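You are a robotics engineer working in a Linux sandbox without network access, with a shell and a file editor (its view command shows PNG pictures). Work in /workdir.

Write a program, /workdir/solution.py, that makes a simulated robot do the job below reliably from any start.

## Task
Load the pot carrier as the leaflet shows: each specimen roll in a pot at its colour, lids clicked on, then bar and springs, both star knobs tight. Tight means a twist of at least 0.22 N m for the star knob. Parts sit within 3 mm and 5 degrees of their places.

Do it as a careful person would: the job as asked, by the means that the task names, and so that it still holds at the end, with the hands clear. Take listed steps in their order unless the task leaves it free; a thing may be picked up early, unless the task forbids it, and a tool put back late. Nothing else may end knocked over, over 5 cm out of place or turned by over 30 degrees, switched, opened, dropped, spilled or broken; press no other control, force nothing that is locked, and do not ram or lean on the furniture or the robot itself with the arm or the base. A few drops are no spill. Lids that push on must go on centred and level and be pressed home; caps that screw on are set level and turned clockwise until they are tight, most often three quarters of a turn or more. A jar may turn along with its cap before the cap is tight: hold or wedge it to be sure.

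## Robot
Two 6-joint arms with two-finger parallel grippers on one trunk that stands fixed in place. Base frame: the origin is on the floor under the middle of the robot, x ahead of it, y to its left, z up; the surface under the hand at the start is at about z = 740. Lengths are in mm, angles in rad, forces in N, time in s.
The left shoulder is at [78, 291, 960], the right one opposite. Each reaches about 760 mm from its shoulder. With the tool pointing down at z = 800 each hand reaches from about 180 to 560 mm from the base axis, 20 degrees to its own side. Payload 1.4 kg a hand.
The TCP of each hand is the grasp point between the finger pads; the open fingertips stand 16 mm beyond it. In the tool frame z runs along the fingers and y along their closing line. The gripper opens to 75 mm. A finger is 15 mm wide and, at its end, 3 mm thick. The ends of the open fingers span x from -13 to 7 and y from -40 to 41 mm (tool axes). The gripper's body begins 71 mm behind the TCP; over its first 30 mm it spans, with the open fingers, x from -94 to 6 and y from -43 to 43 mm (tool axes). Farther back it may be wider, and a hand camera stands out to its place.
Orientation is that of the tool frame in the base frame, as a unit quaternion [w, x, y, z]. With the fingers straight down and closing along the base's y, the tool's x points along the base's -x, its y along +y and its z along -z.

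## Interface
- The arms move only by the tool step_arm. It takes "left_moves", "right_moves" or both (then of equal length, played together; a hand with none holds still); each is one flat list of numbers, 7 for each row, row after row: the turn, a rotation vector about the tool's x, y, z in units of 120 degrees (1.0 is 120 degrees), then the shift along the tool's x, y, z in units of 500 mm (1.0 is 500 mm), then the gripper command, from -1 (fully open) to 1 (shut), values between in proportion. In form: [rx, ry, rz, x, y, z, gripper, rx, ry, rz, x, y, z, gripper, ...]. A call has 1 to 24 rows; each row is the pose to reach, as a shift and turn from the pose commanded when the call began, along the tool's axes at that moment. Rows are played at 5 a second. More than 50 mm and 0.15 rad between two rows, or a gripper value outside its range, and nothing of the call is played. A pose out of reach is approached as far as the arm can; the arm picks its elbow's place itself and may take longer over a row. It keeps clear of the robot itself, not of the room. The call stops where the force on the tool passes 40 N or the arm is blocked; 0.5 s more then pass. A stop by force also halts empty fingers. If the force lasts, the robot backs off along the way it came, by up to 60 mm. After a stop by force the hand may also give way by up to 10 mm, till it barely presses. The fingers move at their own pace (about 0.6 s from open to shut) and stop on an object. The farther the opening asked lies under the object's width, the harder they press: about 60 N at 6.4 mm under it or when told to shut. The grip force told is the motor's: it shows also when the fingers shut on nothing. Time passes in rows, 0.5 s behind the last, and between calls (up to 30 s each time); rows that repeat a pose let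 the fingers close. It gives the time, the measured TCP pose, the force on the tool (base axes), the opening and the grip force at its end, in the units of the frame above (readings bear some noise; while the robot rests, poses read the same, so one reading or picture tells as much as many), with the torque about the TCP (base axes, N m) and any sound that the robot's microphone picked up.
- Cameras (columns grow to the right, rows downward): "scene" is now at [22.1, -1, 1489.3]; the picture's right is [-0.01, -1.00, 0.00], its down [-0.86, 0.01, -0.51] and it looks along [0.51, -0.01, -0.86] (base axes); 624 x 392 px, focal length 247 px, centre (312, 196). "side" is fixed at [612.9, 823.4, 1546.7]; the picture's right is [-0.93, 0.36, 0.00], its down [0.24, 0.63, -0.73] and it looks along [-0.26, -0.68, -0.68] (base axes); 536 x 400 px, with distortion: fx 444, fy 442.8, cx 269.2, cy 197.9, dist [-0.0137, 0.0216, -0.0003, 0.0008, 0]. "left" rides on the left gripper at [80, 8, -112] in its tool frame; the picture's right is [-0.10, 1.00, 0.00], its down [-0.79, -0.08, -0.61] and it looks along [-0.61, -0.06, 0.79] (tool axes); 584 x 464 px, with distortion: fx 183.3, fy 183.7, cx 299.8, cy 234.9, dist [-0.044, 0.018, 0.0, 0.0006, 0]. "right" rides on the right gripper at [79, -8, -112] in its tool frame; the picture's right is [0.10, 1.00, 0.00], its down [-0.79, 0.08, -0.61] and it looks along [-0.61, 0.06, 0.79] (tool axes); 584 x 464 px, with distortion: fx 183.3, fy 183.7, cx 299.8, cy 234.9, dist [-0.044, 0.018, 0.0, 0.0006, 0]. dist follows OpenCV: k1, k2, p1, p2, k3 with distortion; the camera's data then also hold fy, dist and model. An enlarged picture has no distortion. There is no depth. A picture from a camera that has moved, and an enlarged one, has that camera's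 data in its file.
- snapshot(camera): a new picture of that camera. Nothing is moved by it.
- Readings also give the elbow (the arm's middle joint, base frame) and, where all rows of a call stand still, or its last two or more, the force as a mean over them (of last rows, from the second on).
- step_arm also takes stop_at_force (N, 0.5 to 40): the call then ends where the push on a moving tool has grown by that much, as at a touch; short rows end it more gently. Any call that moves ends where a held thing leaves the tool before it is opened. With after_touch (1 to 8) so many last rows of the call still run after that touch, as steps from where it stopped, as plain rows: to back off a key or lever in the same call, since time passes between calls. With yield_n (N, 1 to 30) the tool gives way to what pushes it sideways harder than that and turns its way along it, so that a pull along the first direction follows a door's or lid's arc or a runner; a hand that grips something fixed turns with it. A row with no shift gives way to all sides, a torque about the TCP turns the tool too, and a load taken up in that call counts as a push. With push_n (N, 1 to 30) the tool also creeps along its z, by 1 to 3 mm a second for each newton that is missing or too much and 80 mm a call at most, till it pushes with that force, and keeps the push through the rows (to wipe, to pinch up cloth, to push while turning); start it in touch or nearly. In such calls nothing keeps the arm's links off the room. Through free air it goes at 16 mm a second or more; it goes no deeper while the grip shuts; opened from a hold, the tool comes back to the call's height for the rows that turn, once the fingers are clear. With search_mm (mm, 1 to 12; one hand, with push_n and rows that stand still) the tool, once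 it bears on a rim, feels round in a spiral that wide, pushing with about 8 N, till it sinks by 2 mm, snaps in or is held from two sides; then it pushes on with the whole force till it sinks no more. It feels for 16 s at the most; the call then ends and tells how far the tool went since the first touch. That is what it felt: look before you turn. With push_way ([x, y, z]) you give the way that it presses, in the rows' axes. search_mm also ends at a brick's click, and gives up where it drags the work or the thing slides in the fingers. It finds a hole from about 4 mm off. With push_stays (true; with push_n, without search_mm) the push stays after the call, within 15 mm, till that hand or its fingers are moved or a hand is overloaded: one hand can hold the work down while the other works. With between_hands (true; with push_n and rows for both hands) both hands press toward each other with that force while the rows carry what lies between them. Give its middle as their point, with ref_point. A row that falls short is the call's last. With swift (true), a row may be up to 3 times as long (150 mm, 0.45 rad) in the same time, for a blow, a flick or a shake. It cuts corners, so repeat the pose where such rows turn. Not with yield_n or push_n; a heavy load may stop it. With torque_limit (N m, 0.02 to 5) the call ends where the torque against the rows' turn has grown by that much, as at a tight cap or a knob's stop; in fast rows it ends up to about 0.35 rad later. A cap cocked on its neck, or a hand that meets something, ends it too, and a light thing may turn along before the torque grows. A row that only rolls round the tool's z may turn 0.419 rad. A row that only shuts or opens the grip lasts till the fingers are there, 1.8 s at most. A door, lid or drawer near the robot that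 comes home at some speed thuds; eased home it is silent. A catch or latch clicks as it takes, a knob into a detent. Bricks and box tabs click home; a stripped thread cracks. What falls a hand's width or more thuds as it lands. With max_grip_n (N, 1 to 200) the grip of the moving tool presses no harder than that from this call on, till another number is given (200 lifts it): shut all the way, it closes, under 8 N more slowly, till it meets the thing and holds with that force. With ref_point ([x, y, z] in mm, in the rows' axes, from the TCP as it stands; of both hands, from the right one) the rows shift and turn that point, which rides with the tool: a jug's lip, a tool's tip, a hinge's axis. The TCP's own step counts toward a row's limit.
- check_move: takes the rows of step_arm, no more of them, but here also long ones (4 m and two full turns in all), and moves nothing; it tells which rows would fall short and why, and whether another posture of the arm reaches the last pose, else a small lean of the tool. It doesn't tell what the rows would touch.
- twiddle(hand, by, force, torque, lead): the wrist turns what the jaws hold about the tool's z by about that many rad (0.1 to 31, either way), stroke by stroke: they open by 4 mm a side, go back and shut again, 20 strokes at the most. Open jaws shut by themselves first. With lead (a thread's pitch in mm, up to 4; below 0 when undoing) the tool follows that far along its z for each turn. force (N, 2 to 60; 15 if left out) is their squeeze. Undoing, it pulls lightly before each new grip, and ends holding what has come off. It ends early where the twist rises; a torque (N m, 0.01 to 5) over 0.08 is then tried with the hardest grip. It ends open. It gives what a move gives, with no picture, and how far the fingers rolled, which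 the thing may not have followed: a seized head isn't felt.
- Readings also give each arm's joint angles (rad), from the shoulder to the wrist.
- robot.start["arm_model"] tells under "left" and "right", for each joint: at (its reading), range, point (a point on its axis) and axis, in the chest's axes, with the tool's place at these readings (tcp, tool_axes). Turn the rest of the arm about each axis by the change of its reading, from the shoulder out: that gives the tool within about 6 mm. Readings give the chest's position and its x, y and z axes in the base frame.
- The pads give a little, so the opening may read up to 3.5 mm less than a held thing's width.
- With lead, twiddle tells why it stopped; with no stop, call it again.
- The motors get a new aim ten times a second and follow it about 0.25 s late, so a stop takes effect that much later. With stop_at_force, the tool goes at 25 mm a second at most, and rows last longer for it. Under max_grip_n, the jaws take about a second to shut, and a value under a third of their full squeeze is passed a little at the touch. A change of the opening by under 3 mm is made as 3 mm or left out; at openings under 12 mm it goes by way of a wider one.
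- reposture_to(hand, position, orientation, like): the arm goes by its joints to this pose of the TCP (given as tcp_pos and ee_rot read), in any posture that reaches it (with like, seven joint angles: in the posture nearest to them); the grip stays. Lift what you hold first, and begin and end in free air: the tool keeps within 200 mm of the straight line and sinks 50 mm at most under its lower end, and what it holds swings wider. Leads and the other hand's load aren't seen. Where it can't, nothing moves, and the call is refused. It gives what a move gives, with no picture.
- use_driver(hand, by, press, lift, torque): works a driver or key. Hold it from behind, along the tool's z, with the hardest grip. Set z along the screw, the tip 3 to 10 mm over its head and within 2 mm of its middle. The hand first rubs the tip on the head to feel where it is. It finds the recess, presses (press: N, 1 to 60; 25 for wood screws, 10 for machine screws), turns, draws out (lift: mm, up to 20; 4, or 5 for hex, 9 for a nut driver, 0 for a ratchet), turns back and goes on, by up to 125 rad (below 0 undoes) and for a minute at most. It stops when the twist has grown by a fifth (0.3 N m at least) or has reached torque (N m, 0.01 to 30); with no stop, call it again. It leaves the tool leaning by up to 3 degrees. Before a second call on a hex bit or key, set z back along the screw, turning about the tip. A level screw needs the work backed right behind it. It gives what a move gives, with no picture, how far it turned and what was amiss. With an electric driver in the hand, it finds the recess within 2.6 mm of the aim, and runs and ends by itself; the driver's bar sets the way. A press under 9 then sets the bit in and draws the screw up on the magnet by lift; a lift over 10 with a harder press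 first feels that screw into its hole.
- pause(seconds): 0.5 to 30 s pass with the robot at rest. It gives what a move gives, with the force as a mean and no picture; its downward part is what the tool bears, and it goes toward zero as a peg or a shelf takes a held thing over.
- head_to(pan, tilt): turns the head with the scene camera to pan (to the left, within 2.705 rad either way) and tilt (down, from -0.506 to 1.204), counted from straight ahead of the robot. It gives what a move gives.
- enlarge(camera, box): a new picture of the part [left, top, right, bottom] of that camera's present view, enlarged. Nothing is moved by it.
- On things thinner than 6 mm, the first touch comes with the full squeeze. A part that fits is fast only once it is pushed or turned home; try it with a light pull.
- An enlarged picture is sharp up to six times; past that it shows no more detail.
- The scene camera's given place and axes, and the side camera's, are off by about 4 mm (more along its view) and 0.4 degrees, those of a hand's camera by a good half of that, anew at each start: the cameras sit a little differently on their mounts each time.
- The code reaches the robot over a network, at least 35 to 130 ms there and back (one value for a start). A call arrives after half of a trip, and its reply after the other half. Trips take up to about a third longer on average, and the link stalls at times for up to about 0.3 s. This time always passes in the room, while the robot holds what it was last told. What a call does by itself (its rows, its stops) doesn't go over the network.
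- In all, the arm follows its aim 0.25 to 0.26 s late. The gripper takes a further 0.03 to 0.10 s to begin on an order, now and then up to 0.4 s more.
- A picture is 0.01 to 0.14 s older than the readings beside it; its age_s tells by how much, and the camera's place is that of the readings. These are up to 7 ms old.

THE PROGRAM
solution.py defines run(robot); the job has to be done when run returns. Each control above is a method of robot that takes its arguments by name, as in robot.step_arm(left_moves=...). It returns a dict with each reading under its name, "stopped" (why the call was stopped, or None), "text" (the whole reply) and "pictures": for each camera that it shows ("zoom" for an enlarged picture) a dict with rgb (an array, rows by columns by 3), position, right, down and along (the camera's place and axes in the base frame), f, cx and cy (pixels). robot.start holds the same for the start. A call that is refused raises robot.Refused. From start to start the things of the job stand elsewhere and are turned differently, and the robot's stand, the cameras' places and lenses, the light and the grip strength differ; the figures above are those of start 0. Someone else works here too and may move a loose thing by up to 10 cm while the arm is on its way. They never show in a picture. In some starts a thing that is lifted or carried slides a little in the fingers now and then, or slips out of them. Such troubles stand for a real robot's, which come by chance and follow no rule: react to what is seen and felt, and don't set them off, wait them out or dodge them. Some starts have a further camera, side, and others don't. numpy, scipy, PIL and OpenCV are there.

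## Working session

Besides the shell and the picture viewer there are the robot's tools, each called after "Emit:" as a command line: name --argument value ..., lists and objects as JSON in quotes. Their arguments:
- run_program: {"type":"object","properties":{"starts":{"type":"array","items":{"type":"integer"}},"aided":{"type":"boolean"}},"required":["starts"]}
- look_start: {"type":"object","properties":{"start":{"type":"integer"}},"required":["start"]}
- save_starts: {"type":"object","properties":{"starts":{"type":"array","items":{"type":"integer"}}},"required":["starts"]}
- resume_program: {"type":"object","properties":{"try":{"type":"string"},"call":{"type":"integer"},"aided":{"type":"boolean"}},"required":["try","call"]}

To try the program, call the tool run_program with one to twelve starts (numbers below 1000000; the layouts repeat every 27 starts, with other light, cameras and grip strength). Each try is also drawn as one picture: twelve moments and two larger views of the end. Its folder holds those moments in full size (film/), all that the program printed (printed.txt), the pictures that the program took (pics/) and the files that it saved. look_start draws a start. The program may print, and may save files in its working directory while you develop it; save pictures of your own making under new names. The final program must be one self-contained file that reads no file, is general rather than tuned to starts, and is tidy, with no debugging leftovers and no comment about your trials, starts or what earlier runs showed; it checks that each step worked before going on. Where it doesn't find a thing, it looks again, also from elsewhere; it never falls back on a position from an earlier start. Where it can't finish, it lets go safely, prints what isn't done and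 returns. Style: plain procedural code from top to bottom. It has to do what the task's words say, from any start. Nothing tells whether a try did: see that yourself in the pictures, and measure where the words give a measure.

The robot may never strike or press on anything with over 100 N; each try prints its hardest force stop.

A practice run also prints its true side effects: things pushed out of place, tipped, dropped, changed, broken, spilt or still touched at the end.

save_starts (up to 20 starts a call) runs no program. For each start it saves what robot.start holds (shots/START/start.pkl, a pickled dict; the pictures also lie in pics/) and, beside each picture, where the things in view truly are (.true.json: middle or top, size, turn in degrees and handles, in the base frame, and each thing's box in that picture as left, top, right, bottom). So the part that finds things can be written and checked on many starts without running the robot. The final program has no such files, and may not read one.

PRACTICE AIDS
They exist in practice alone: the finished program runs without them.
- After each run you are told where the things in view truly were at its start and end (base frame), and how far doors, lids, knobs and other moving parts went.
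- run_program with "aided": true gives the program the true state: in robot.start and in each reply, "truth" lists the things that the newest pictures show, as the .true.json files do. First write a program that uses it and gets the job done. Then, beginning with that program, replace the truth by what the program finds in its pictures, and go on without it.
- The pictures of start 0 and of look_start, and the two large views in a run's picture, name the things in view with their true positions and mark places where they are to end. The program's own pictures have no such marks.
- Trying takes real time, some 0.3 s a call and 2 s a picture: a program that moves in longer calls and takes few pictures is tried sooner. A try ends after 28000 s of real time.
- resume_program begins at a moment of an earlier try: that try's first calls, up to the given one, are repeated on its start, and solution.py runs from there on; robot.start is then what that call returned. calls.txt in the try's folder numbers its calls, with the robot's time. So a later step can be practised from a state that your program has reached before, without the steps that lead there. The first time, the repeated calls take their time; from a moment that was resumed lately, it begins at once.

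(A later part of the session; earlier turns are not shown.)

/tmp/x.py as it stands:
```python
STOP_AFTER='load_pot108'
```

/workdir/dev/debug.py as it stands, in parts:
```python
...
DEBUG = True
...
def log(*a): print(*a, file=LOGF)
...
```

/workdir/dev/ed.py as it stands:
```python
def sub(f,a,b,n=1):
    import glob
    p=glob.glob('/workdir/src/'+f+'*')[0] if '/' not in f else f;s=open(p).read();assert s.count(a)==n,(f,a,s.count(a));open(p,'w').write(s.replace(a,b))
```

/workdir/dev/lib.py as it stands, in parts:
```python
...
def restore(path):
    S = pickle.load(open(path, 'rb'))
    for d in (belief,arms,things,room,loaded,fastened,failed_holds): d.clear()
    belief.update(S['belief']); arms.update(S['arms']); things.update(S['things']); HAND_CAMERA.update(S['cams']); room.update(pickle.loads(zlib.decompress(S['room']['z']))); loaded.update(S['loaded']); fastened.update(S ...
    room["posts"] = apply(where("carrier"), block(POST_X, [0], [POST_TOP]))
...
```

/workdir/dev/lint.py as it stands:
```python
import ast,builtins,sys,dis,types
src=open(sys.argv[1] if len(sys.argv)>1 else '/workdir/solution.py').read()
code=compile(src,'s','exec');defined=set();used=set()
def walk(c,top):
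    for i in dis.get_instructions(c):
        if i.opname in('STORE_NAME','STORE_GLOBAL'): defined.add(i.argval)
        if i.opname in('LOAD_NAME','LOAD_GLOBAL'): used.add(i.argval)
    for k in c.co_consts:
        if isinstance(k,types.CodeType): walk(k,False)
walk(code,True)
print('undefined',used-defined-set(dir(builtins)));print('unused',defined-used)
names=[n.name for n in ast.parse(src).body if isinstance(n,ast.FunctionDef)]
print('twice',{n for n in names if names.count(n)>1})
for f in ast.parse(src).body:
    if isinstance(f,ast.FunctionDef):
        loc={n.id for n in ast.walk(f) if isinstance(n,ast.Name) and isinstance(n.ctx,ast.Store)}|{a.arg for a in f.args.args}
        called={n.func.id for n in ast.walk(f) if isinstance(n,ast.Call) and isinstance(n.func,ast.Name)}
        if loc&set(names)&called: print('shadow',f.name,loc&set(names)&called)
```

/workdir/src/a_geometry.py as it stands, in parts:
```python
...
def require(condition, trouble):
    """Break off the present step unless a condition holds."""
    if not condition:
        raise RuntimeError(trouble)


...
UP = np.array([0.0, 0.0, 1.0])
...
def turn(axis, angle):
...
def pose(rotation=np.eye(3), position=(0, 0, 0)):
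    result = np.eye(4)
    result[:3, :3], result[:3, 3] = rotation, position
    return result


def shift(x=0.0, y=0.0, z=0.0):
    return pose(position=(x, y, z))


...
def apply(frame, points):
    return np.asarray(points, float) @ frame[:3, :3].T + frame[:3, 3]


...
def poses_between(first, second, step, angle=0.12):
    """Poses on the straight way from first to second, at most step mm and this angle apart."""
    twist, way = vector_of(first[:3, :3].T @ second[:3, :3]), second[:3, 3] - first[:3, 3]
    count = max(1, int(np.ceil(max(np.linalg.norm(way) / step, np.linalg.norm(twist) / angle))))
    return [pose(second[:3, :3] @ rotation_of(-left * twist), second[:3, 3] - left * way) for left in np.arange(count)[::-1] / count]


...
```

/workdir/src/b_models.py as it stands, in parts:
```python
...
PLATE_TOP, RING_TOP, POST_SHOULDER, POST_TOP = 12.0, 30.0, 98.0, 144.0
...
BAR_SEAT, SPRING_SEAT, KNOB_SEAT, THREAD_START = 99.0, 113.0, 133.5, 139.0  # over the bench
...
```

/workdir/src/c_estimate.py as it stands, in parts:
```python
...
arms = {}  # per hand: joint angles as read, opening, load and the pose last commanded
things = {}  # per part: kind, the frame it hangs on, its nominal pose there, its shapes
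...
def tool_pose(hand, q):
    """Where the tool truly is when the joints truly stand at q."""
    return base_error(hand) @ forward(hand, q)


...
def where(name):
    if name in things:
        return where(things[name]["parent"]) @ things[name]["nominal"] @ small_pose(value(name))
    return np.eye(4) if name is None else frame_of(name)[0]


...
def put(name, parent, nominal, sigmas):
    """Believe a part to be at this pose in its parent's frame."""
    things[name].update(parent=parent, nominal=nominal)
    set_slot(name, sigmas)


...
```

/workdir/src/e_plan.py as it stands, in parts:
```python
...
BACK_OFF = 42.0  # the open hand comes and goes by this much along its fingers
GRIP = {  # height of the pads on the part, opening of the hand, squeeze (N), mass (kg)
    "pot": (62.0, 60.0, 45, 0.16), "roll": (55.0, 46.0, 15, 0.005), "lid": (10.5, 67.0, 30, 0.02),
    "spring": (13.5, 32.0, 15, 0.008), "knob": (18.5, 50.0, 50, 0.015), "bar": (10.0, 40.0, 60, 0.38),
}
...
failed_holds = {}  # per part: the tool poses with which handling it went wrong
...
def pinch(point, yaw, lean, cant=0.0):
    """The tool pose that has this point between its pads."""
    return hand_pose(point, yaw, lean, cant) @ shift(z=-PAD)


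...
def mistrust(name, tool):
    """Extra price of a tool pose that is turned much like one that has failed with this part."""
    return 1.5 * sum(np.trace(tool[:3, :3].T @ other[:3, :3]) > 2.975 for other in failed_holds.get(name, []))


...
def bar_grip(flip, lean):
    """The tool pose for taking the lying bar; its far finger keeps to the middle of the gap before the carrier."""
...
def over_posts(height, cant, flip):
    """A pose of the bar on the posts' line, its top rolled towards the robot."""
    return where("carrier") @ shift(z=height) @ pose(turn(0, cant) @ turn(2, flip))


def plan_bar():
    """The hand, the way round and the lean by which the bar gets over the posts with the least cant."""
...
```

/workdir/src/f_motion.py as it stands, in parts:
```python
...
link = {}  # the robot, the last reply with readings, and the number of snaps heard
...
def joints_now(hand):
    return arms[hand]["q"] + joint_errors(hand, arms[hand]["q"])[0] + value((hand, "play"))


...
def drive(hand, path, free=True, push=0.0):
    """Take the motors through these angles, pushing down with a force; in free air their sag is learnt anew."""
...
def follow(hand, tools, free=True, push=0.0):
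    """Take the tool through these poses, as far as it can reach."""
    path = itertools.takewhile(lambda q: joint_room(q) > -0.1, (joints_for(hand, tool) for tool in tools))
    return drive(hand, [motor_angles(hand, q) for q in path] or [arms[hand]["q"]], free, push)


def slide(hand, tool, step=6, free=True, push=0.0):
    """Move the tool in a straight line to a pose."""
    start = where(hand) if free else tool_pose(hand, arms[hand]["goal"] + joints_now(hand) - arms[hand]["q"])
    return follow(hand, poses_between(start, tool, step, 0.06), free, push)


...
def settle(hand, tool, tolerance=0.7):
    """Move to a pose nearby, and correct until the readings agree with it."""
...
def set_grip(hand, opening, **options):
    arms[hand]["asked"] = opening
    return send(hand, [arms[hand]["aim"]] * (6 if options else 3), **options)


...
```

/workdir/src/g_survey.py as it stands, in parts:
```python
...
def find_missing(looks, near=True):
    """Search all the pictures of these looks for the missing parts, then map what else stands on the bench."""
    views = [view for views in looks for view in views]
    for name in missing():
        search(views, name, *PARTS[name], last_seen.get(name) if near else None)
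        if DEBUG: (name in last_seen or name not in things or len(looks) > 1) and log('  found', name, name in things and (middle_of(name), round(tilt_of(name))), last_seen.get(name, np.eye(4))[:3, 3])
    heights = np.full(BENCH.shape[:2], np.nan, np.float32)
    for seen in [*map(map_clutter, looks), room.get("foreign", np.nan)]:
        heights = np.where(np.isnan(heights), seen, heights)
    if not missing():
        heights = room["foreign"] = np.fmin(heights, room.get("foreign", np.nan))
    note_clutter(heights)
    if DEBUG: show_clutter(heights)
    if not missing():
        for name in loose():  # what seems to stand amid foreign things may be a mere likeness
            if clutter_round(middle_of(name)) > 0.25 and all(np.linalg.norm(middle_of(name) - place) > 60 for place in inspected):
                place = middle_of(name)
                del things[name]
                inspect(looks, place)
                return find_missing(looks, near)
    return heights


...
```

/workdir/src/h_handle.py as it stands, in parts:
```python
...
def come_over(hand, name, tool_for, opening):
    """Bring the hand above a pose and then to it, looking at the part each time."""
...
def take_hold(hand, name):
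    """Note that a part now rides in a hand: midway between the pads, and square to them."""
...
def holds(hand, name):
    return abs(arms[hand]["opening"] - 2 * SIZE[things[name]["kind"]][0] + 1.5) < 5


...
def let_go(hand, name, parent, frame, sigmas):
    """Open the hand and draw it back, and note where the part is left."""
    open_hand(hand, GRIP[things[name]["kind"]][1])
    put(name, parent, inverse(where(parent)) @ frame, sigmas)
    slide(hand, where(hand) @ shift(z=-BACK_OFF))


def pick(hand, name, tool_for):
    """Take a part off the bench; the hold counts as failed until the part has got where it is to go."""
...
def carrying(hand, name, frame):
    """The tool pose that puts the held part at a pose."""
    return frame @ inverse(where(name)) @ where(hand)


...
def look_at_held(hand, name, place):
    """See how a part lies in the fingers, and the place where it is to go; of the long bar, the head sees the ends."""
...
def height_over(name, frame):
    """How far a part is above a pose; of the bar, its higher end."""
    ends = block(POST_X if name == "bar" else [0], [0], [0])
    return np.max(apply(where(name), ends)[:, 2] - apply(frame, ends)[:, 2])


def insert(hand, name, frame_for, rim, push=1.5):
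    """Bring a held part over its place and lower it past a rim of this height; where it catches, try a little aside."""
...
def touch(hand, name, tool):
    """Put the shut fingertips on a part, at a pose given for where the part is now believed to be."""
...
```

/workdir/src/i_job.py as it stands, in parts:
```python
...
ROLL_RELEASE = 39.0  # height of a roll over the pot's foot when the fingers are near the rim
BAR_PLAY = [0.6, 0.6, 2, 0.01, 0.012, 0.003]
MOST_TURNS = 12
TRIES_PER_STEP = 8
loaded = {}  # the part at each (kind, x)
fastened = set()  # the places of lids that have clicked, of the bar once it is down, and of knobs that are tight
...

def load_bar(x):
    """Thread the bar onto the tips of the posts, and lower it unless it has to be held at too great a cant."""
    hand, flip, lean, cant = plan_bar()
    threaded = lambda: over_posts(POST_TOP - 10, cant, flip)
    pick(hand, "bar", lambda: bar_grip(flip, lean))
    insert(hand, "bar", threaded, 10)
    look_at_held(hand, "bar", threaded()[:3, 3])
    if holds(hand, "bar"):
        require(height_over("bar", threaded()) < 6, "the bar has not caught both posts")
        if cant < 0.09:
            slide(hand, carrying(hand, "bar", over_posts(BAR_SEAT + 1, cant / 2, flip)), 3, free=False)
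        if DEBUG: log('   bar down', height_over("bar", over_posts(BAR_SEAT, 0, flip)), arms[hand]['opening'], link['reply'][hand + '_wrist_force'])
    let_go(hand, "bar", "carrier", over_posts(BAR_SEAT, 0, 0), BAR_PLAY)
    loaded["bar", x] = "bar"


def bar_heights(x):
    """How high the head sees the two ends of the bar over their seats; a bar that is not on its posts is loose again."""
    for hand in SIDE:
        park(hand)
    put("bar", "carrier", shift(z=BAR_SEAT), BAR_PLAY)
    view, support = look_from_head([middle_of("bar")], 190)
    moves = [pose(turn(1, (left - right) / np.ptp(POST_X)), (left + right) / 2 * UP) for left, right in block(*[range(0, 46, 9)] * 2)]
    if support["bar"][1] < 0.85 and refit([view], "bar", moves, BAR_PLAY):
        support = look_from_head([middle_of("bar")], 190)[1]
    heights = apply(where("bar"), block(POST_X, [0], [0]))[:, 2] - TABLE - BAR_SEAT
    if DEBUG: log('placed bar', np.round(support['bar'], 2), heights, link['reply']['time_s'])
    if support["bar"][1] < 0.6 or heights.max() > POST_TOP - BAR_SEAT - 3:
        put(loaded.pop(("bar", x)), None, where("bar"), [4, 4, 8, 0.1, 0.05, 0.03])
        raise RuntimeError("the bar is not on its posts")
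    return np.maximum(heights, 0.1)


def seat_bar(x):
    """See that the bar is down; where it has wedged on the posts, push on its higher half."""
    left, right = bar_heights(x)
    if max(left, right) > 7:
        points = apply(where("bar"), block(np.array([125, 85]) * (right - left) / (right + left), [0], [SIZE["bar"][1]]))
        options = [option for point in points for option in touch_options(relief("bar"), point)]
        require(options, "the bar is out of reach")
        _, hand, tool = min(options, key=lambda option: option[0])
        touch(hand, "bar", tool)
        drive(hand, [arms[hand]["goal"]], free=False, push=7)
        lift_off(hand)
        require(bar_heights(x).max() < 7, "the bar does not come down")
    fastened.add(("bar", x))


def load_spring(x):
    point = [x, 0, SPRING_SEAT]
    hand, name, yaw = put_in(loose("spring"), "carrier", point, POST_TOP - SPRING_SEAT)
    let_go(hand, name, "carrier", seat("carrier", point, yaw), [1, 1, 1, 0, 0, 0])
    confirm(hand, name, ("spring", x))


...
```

View /workdir/m.png

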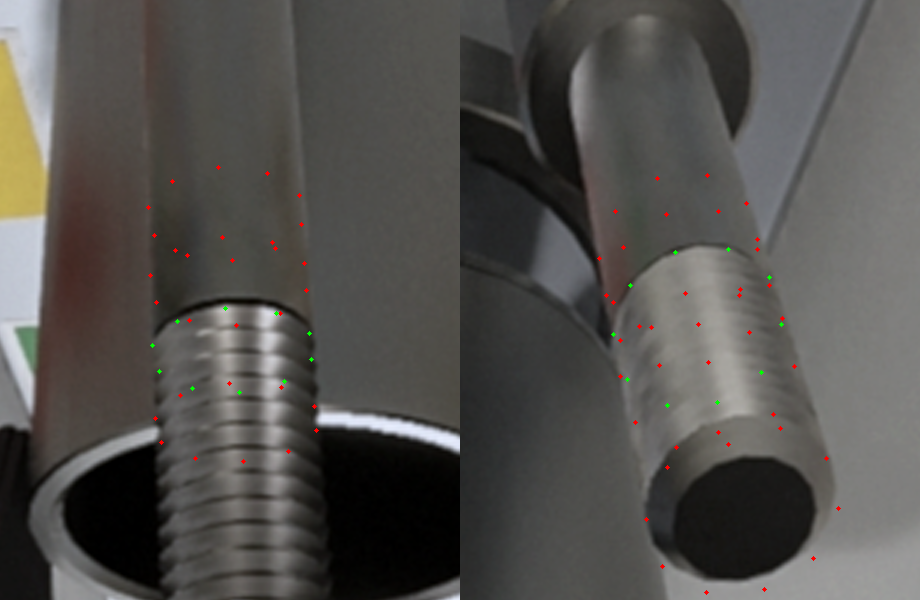

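```bash
cd /workdir && for d in runs/02[5-7]*; do l=$(grep -h 'bar plan' $d/log.txt | tail -1 | sed 's/.*array(\[//;s/\]))//;s/ //g'); echo -n "${d:14}[$l] $(grep -h 'bar down' $d/log.txt | tail -1 | awk '{printf "%.1f", $3}') | "; done; echo; for s in 143 144 145 154 155 156 157 158 159 160 161 162; do n=$(grep -n "bar down" runs/028_start$s/log.txt | head -1 | cut -d: -f1); echo "$s $(head -$n runs/028_start$s/log.txt | grep '   down' | tail -1) $(sed -n ${n}p runs/028_start$s/log.txt | cut -c1-18)"; done; grep -n "l17\|MISHAP" runs/028_start162/log.txt runs/028_start143/log.txt | cut -c1-150
```

```text
129[]  | 113[]  | 115[0.,0.,0.]  | 127[0.,-28.,0.]  | 131[0.,4.,0.]  | 57[0.,-28.,0.]  | 59[0.,-28.,7.]  | 61[0.,0.,0.]  | 65[180.,32.,1.]  | 72[0.,-28.,9.]  | 73[0.,-28.,0.]  | 77[0.,4.,0.]  | 84[0.,-28.,0.]  | 113[0.,-28.,8.] 33.9 | 140[0.,-28.,8.] 33.1 | 141[0.,32.,0.] 0.5 | 143[180.,32.,0.] 18.5 | 144[180.,20.,0.] 0.2 | 145[0.,-28.,0.] 0.7 | 147[0.,32.,0.] 1.1 | 148[0.,-28.,0.] 0.8 | 153[180.,36.,13.] 37.9 | 65[180.,32.,1.] 0.0 | 72[0.,-28.,10.] 37.0 | 77[0.,4.,0.] 0.7 | 
143    down [-0.09 -0.51 -1.68]    bar down 18.892
144    down [-1.42 -1.58 -5.4 ]    bar down 1.8561
145    down [ 0.22 -0.42 -5.17]    bar down 30.086
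154    down [-0.39 -1.55 -1.87]    bar down 1.3399
155    down [-0.26  1.01 -6.26]    bar down 3.9233
156    down [-1.08  0.59 -3.78]    bar down 2.0464
157    down [-0.94  0.   -5.05]    bar down 0.8926
158    down [-0.51 -0.99 -3.42]    bar down 16.962
159    down [-1.37 -0.48 -5.47]    bar down 28.949
160    down [-0.39 -0.18 -4.26]    bar down 5.2892
161    down [-0.68 -0.39 -3.71]    bar down 4.5298
162    down [-0.52  1.94 -2.77]    bar down 15.700
runs/028_start162/log.txt:367:MISHAP the lid 2 does not go in 1014.4 {'call': 518, 'pic': 226} 
runs/028_start162/log.txt:512:MISHAP the bar does not come down 1375.3 {'call': 678, 'pic': 338} 
runs/028_start143/log.txt:68:MISHAP the left arm was stopped on its way 275.6 {'call': 74, 'pic': 72} 
runs/028_start143/log.txt:438:MISHAP the spring 2 is not where it was 1196.5 {'call': 475, 'pic': 306} 
```

```bash
cd /workdir
cat > /tmp/e6.py <<'EOF'
exec(open('dev/ed.py').read())
sub('f_motion','''def slide(hand, tool, step=6, free=True, push=0.0):
    """Move the tool in a straight line to a pose."""
    start = where(hand) if free else tool_pose(hand, arms[hand]["goal"] + joints_now(hand) - arms[hand]["q"])
    return follow(hand, poses_between(start, tool, step, 0.06), free, push)
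''','''def aimed(hand):
    """The pose that a tool would have if nothing held it off."""
    return tool_pose(hand, arms[hand]["goal"] + joints_now(hand) - arms[hand]["q"])


def slide(hand, tool, step=6, free=True, push=0.0):
    """Move the tool in a straight line to a pose."""
    return follow(hand, poses_between(where(hand) if free else aimed(hand), tool, step, 0.06), free, push)


def jiggle(hand, size, drop, push=0.0):
    """Lower the tool by a drop while it swings to and fro across the carrier, and less so along it."""
    shares, start = np.linspace(0, 1, 49)[1:], aimed(hand)
    offsets = np.c_[size / 2 * np.sin(4 * np.pi * shares), size * np.sin(12 * np.pi * shares), -drop * shares]
    follow(hand, [shift(*where("carrier")[:3, :3] @ offset) @ start for offset in offsets], False, push)
''')
sub('i_job','''    """Thread the bar onto the tips of the posts, and lower it unless it has to be held at too great a cant."""''','''    """Thread the bar onto the tips of the posts and, unless its cant is too great, jiggle it down past the step under their threads."""''')
sub('i_job','''        if cant < 0.09:
''','''        if cant < 0.09:
            jiggle(hand, 5, 13)
''')
sub('i_job','''where it has wedged on the posts, push on its higher half."""''','''where it hangs on the posts, push on its higher half and rock it."""''')
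sub('i_job','''        _, hand, tool = min(options, key=lambda option: option[0])
        touch(hand, "bar", tool)
        drive(hand, [arms[hand]["goal"]], free=False, push=7)
''','''        _, hand, tool = min(options, key=lambda option: option[0] + mistrust("bar", option[2]))
        failed_holds["bar"].append(tool)
        touch(hand, "bar", tool)
        jiggle(hand, 8, 6, push=3)
        drive(hand, [arms[hand]["goal"]], free=False, push=10)
''')
EOF
python3 /tmp/e6.py
cat > dev/x_bar.py <<'EOF'
KEEP = False
def resume(robot):
    restore(robot, '/workdir/runs/RUN/cp_load_lid108.pkl')
    rng = np.random.default_rng(1)
    hand, flip, lean, cant = plan_bar()
    threaded = lambda: over_posts(POST_TOP - 10, cant, flip)
    pick(hand, "bar", lambda: bar_grip(flip, lean))
    insert(hand, "bar", threaded, 10)
    for n in range(18):
      try:
        a = rng.uniform(0, 2 * np.pi); off = pose(turn(2, rng.normal() * 0.003), [1.5 * np.cos(a), 1.5 * np.sin(a), 0])
        slide(hand, carrying(hand, "bar", over_posts(POST_TOP - 11, cant, flip) @ off), 3, free=False)
        mode = 'straight' if n % 3 == 0 else 'jiggle'
        if mode == 'jiggle': jiggle(hand, 5, 13)
        slide(hand, carrying(hand, "bar", over_posts(BAR_SEAT + 1, cant / 2, flip) @ off), 3, free=False)
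        h = height_over("bar", over_posts(BAR_SEAT, 0, flip))
        let_go(hand, "bar", "carrier", over_posts(BAR_SEAT, 0, 0), BAR_PLAY)
        res = []
        if h > 7:
            loaded['bar', 0] = 'bar'
            res.append(bar_heights(0).round())
            for k in range(4):
                try: seat_bar(0); res.append('ok'); break
                except RuntimeError as e: res.append(str(e))
        print(n, mode, round(h, 1), res)
        tool = lambda: over_posts(BAR_SEAT, 0, flip) @ pinch(GRIP["bar"][0] * UP, 0, lean)
        if h > 7: come_over(hand, 'bar', lambda: tool() @ shift(z=-BACK_OFF), GRIP['bar'][1])
        settle(hand, tool() @ shift(z=-10)); settle(hand, tool(), 1.0)
        set_grip(hand, 0, max_grip_n=60); take_hold(hand, 'bar')
        slide(hand, carrying(hand, "bar", over_posts(POST_TOP - 9, cant, flip)), 4, free=False)
      except RuntimeError as e: print('trouble', e); break
    raise SystemExit
EOF
cat build.py | head -30; for s in 158 145; do t=$(grep "checkpoint load_lid108" runs/028_start$s/log.txt | awk '{print $3}'); echo $s $t; grep -n " $t" runs/028_start$s/calls.txt | head -4; done
```

```text
#!/usr/bin/env python3
"""build.py final | debug [extra.py ...]"""
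import glob, sys, re
parts = [open(f).read().strip('\n') for f in sorted(glob.glob('/workdir/src/[a-z]_*.py'))]
if sys.argv[1] == 'final':
    text = '\n\n\n'.join(parts) + '\n'
    text = ''.join(l for l in text.splitlines(True) if not l.strip().startswith('if DEBUG:'))
    assert 'DEBUG' not in text
else:
    text = '\n\n\n'.join(parts + [open('/workdir/dev/debug.py').read()] + [open(f).read() for f in sys.argv[2:]]) + '\n'
compile(text, 'solution.py', 'exec')
open('/workdir/solution.py', 'w').write(text)
print(len(text.splitlines()), 'lines')
158 1007.8
672:672 1007.8 s step_arm
145 952.7
673:673 952.7 s step_arm
```

```bash
cd /workdir && sed 's/RUN/028_start158/' dev/x_bar.py > /tmp/x.py && ./build.py debug /tmp/x.py && sed -n '670,675p' runs/028_start158/calls.txt
```

```text
2494 lines
670 1004.2 s step_arm
671 1005.6 s step_arm
672 1007.8 s step_arm
673 1013.9 s step_arm
674 1015.3 s step_arm
675 1015.4 s snapshot
```

Emit:
resume_program --try "028_start158" --call 672

```text
start 158: the program crashed; ended at 1008 s after 0 calls; force stops 0; side effects: none; picture: runs/029_start158/film.png
truly, at the start (base frame, mm): small test pot middle [180.0, 653.0, 780.0], turned 101.0 degrees; red specimen roll middle [166.0, 457.0, 772.0], turned -97.0 degrees; small test pot middle [191.0, 539.0, 780.0], turned -79.0 degrees; yellow specimen roll middle [127.0, 494.0, 772.0], turned -132.0 degrees; small test pot middle [309.0, 751.0, 780.0], turned 173.0 degrees; green specimen roll middle [284.0, 522.0, 772.0], turned 22.0 degrees; small test pot middle [428.0, 550.0, 780.0], turned 138.0 degrees; blue specimen roll middle [83.0, 564.0, 772.0], turned 169.0 degrees; clamp bar middle [375.0, 255.0, 747.0], turned -39.0 degrees; clamp spring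 middle [547.0, 59.0, 750.0], turned -121.0 degrees; clamp spring middle [628.0, 58.0, 750.0], turned 31.0 degrees; test pot lid middle [566.0, 192.0, 748.0], turned 5.0 degrees; test pot lid middle [706.0, 94.0, 748.0], turned 48.0 degrees; test pot lid middle [759.0, 354.0, 748.0], turned 174.0 degrees; test pot lid middle [742.0, 191.0, 748.0], turned 91.0 degrees; star knob middle [624.0, 128.0, 752.0], turned -128.0 degrees
truly, at the end (base frame, mm): small test pot middle [485.0, 364.0, 792.0], turned 9.0 degrees; red specimen roll middle [379.0, 464.0, 788.0], turned -168.0 degrees; small test pot middle [535.0, 312.0, 792.0], turned -175.0 degrees; yellow specimen roll middle [432.0, 414.0, 788.0], turned 174.0 degrees; small test pot middle [384.0, 465.0, 792.0], turned 174.0 degrees; green specimen roll middle [481.0, 362.0, 788.0], turned -85.0 degrees; small test pot middle [434.0, 414.0, 792.0], turned 115.0 degrees; blue specimen roll middle [531.0, 312.0, 788.0], turned 77.0 degrees; clamp bar middle [375.0, 255.0, 747.0], turned -39.0 degrees; clamp spring middle [547.0, 59.0, 750.0], turned -121.0 degrees; clamp spring middle [628.0, 58.0, 750.0], turned 31.0 degrees; test pot lid middle [384.0, 465.0, 831.0], turned 51.0 degrees; test pot lid middle [485.0, 364.0, 831.0], turned 63.0 degrees; test pot lid middle [434.0, 414.0, 831.0], turned -146.0 degrees; test pot lid middle [535.0, 312.0, 831.0], turned 72.0 degrees; star knob middle [624.0, 128.0, 752.0], turned -128.0 degrees
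Traceback (most recent call last):
  File "solution.py", line 2369, in run
    connect(robot)
    ~~~~~~~^^^^^^^
  File "solution.py", line 1411, in connect
    HAND_CAMERA[hand] = inverse(forward(hand, q)) @ make_view(hand, robot.start["pictures"][hand])["pose"]
                                                                    ~~~~~~~~~~~~~~~~~~~~~~~^^^^^^
KeyError: 'left'
```

```bash
cd /workdir && echo 'def connect(robot): pass' >> dev/x_bar.py && sed 's/RUN/028_start158/' dev/x_bar.py > /tmp/x.py && ./build.py debug /tmp/x.py
```

```text
2495 lines
```

Emit:
resume_program --try "028_start158" --call 672

```text
start 158: the program ran to its end; ended at 2006 s after 590 calls; force stops 0; side effects: wf bar is still touched; picture: runs/030_start158/film.png
truly, at the start (base frame, mm): small test pot middle [180.0, 653.0, 780.0], turned 101.0 degrees; red specimen roll middle [166.0, 457.0, 772.0], turned -97.0 degrees; small test pot middle [191.0, 539.0, 780.0], turned -79.0 degrees; yellow specimen roll middle [127.0, 494.0, 772.0], turned -132.0 degrees; small test pot middle [309.0, 751.0, 780.0], turned 173.0 degrees; green specimen roll middle [284.0, 522.0, 772.0], turned 22.0 degrees; small test pot middle [428.0, 550.0, 780.0], turned 138.0 degrees; blue specimen roll middle [83.0, 564.0, 772.0], turned 169.0 degrees; clamp bar middle [375.0, 255.0, 747.0], turned -39.0 degrees; clamp spring middle [547.0, 59.0, 750.0], turned -121.0 degrees; clamp spring middle [628.0, 58.0, 750.0], turned 31.0 degrees; test pot lid middle [566.0, 192.0, 748.0], turned 5.0 degrees; test pot lid middle [706.0, 94.0, 748.0], turned 48.0 degrees; test pot lid middle [759.0, 354.0, 748.0], turned 174.0 degrees; test pot lid middle [742.0, 191.0, 748.0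], turned 91.0 degrees; star knob middle [624.0, 128.0, 752.0], turned -128.0 degrees
truly, at the end (base frame, mm): small test pot middle [485.0, 363.0, 792.0], turned 9.0 degrees; small test pot middle [536.0, 313.0, 792.0], turned -175.0 degrees; small test pot middle [384.0, 465.0, 792.0], turned 174.0 degrees; small test pot middle [434.0, 414.0, 792.0], turned 115.0 degrees; clamp bar middle [460.0, 389.0, 879.0], turned -45.0 degrees; clamp spring middle [547.0, 59.0, 750.0], turned -121.0 degrees; clamp spring middle [628.0, 58.0, 750.0], turned 31.0 degrees; test pot lid middle [384.0, 465.0, 831.0], turned 51.0 degrees; test pot lid middle [485.0, 363.0, 831.0], turned 63.0 degrees; test pot lid middle [434.0, 414.0, 831.0], turned -146.0 degrees; test pot lid middle [536.0, 313.0, 831.0], turned 73.0 degrees; star knob middle [624.0, 128.0, 752.0], turned -128.0 degrees; star knob middle [639.0, 6.0, 752.0], turned 135.0 degrees; leaflet middle [639.0, 640.0, 873.0], turned -44.0 degrees
0 straight 29.0 [array([28., 30.]), 'the bar does not come down', 'the bar does not come down', 'the bar does not come down', 'the bar does not come down']
1 jiggle 11.2 [array([0., 0.]), 'ok']
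2 jiggle 2.4 []
3 straight 5.4 []
4 jiggle 1.7 []
5 jiggle 1.6 []
6 straight 27.9 [array([29., 29.]), 'the bar does not come down', 'the bar does not come down', 'the bar does not come down', 'the bar does not come down']
7 jiggle 11.2 [array([1., 0.]), 'ok']
8 jiggle 1.3 []
9 straight 28.2 [array([1., 0.]), 'ok']
10 jiggle 2.4 []
11 jiggle 1.5 []
12 straight 1.5 []
13 jiggle 3.1 []
14 jiggle 2.8 []
15 straight 27.4 [array([1., 0.]), 'ok']
16 jiggle 3.8 []
17 jiggle 2.8 []
```

```bash
cd /workdir && cat > /tmp/e7.py <<'EOF'
exec(open('dev/ed.py').read())
s=open('src/i_job.py').read()
a=s.index('def load_bar(');b=s.index('def bar_heights')
s=s[:a]+'''def lower_bar(x):
    """Jiggle the threaded bar down past the step under the posts' threads, unless it is held at too great a cant, and let go."""
    hand, flip, _, cant = things["bar"]["plan"]
    look_at_held(hand, "bar", apply(where("carrier"), THREADED * UP))
    if holds(hand, "bar"):
        require(height_over("bar", over_posts(THREADED, cant, flip)) < 7, "the bar has not caught both posts")
        if cant < 0.09:
            jiggle(hand, 5, 13)
            slide(hand, carrying(hand, "bar", over_posts(BAR_SEAT + 1, cant / 2, flip)), 3, free=False)
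        if DEBUG: log('   bar down', height_over("bar", over_posts(BAR_SEAT, 0, flip)), arms[hand]['opening'], link['reply'][hand + '_wrist_force'])
    let_go(hand, "bar", "carrier", shift(z=BAR_SEAT) @ where("carrier"), BAR_PLAY)
    loaded["bar", x] = "bar"


def load_bar(x):
    hand, flip, lean, cant = things["bar"]["plan"] = plan_bar()
    pick(hand, "bar", lambda: bar_grip(flip, lean))
    insert(hand, "bar", lambda: over_posts(THREADED, cant, flip), POST_TOP - THREADED)
    lower_bar(x)


'''+s[b:]
a=s.index('def seat_bar(');b=s.index('def load_spring')
s=s[:a]+'''def seat_bar(x):
    """See that the bar is down; where it hangs on the posts, take it again, level it and lower it anew."""
    if bar_heights(x).max() > 7:
        hand, flip, lean, cant = things["bar"]["plan"]
        tool_for = lambda: where("bar") @ pose(turn(0, cant) @ turn(2, flip)) @ pinch(GRIP["bar"][0] * UP, 0, lean)
        come_over(hand, "bar", lambda: tool_for() @ shift(z=-BACK_OFF), GRIP["bar"][1])
        settle(hand, tool_for() @ shift(z=-16))
        slide(hand, tool_for(), free=False)
        set_grip(hand, 0, max_grip_n=GRIP["bar"][2])
        require(holds(hand, "bar"), "the fingers missed the bar")
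        put("bar", None, where("bar") @ pose(turn(2, flip)), np.zeros(6))
        take_hold(hand, loaded.pop(("bar", x)))
        slide(hand, carrying(hand, "bar", over_posts(THREADED - 1, cant, flip)), 3, free=False)
        lower_bar(x)
        require(bar_heights(x).max() < 7, "the bar does not come down")
    fastened.add(("bar", x))


'''+s[b:]
s=s.replace('''        put("bar", None, where("bar") @ pose(turn(2, flip)), np.zeros(6))
''','').replace('    return np.maximum(heights, 0.1)\n','    return heights\n')
s=s.replace('shift(z=BAR_SEAT) @ where("carrier"), BAR_PLAY','over_posts(BAR_SEAT, 0, 0), BAR_PLAY')
s=s.replace('BAR_PLAY = [0.6, 0.6, 2, 0.01, 0.012, 0.003]\n','THREADED = 134.0  # height of the bar over the bench when it has just caught the posts\nBAR_PLAY = [0.6, 0.6, 2, 0.01, 0.012, 0.003]  # how it may lie on them\n')
open('src/i_job.py','w').write(s)
sub('f_motion','''def jiggle(hand, size, drop, push=0.0):''','''def jiggle(hand, size, drop):''')
sub('f_motion','''for offset in offsets], False, push)''','''for offset in offsets], free=False)''')
EOF
python3 /tmp/e7.py
cat > dev/x_bar.py <<'EOF'
KEEP = False
def connect(robot): pass
def resume(robot):
    restore(robot, '/workdir/runs/RUN/cp_load_lid108.pkl')
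    rng = np.random.default_rng(2)
    hand, flip, lean, cant = things['bar']['plan'] = plan_bar()
    print(hand, flip, np.degrees([lean, cant]))
    threaded = lambda: over_posts(THREADED, cant, flip)
    pick(hand, "bar", lambda: bar_grip(flip, lean))
    insert(hand, "bar", threaded, 10)
    for n in range(10):
      try:
        a = rng.uniform(0, 2 * np.pi); off = pose(turn(2, (-1) ** n * 0.008), [1.5 * np.cos(a), 1.5 * np.sin(a), 0])
        slide(hand, carrying(hand, "bar", over_posts(POST_TOP - 11, cant, flip) @ off), 3, free=False)
        if cant < 0.09: slide(hand, carrying(hand, "bar", over_posts(BAR_SEAT + 1, cant / 2, flip) @ off), 3, free=False)
        h = height_over("bar", over_posts(BAR_SEAT, 0, flip))
        let_go(hand, "bar", "carrier", over_posts(BAR_SEAT, 0, 0), BAR_PLAY)
        res = []
        if h > 7:
            loaded['bar', 0] = 'bar'
            res.append(bar_heights(0).round())
            for k in range(3):
                try: seat_bar(0); res.append('ok'); break
                except RuntimeError as e:
                    res.append(str(e))
                    if things['bar']['parent'] != 'carrier': print(res); raise
        print(n, round(h, 1), res)
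        tool = lambda: over_posts(BAR_SEAT, cant, flip) @ pinch(GRIP["bar"][0] * UP, 0, lean)
        if h > 7: come_over(hand, 'bar', lambda: tool() @ shift(z=-BACK_OFF), GRIP['bar'][1])
        settle(hand, tool() @ shift(z=-16)); slide(hand, tool(), free=False)
        set_grip(hand, 0, max_grip_n=60); take_hold(hand, 'bar')
        slide(hand, carrying(hand, "bar", over_posts(POST_TOP - 9, cant, flip)), 4, free=False)
      except RuntimeError as e: print('trouble', e); break
    raise SystemExit
EOF
sed 's/RUN/028_start158/' dev/x_bar.py > /tmp/x.py && ./build.py debug /tmp/x.py; python3 dev/lint.py
```

```text
2501 lines
undefined set()
unused {'copy', 'run'}
twice {'connect', 'resume'}
```

Emit:
resume_program --try "028_start158" --call 672

```text
start 158: the program ran to its end; ended at 1689 s after 448 calls; force stops 0; side effects: wf bar is still touched; picture: runs/031_start158/film.png
truly, at the start (base frame, mm): small test pot middle [180.0, 653.0, 780.0], turned 101.0 degrees; red specimen roll middle [166.0, 457.0, 772.0], turned -97.0 degrees; small test pot middle [191.0, 539.0, 780.0], turned -79.0 degrees; yellow specimen roll middle [127.0, 494.0, 772.0], turned -132.0 degrees; small test pot middle [309.0, 751.0, 780.0], turned 173.0 degrees; green specimen roll middle [284.0, 522.0, 772.0], turned 22.0 degrees; small test pot middle [428.0, 550.0, 780.0], turned 138.0 degrees; blue specimen roll middle [83.0, 564.0, 772.0], turned 169.0 degrees; clamp bar middle [375.0, 255.0, 747.0], turned -39.0 degrees; clamp spring middle [547.0, 59.0, 750.0], turned -121.0 degrees; clamp spring middle [628.0, 58.0, 750.0], turned 31.0 degrees; test pot lid middle [566.0, 192.0, 748.0], turned 5.0 degrees; test pot lid middle [706.0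, 94.0, 748.0], turned 48.0 degrees; test pot lid middle [759.0, 354.0, 748.0], turned 174.0 degrees; test pot lid middle [742.0, 191.0, 748.0], turned 91.0 degrees; star knob middle [624.0, 128.0, 752.0], turned -128.0 degrees
truly, at the end (base frame, mm): small test pot middle [485.0, 364.0, 792.0], turned 9.0 degrees; small test pot middle [535.0, 312.0, 792.0], turned -175.0 degrees; small test pot middle [384.0, 465.0, 792.0], turned 174.0 degrees; small test pot middle [434.0, 414.0, 792.0], turned 115.0 degrees; clamp bar middle [458.0, 389.0, 880.0], turned -45.0 degrees; clamp spring middle [547.0, 59.0, 750.0], turned -121.0 degrees; clamp spring middle [628.0, 58.0, 750.0], turned 31.0 degrees; test pot lid middle [384.0, 465.0, 831.0], turned 51.0 degrees; test pot lid middle [485.0, 364.0, 831.0], turned 63.0 degrees; test pot lid middle [434.0, 414.0, 831.0], turned -146.0 degrees; test pot lid middle [535.0, 312.0, 831.0], turned 72.0 degrees; star knob middle [624.0, 128.0, 752.0], turned -128.0 degrees; star knob middle [639.0, 6.0, 752.0], turned 135.0 degrees; leaflet middle [639.0, 640.0, 873.0], turned -44.0 degrees
left 0 [4. 0.]
0 1.7 []
1 15.7 [array([31.,  6.]), 'ok']
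2 27.3 [array([27., 30.]), 'ok']
3 27.2 [array([-0.,  0.]), 'ok']
4 4.4 []
5 28.8 [array([28., 27.]), 'ok']
6 16.8 [array([ 4., 30.]), 'ok']
7 2.9 []
8 17.4 [array([ 4., 30.]), 'the bar does not come down', 'ok']
9 3.2 []
```

```bash
cd /workdir && cat build.py && ./build.py final && python3 dev/lint.py; wc -l solution.py src/*.py; df -h . | tail -1
```

```text
#!/usr/bin/env python3
"""build.py final | debug [extra.py ...]"""
import glob, sys, re
parts = [open(f).read().strip('\n') for f in sorted(glob.glob('/workdir/src/[a-z]_*.py'))]
if sys.argv[1] == 'final':
    text = '\n\n\n'.join(parts) + '\n'
    text = ''.join(l for l in text.splitlines(True) if not l.strip().startswith('if DEBUG:'))
    assert 'DEBUG' not in text
else:
    text = '\n\n\n'.join(parts + [open('/workdir/dev/debug.py').read()] + [open(f).read() for f in sys.argv[2:]]) + '\n'
compile(text, 'solution.py', 'exec')
open('/workdir/solution.py', 'w').write(text)
print(len(text.splitlines()), 'lines')
2353 lines
undefined set()
unused {'run'}
twice set()
  2353 solution.py
   160 src/a_geometry.py
   136 src/b_models.py
   456 src/c_estimate.py
   228 src/d_search.py
   388 src/e_plan.py
   226 src/f_motion.py
   202 src/g_survey.py
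   282 src/h_handle.py
   310 src/i_job.py
  4741 total
/dev/vda        252G   26G   56G  33% /
```

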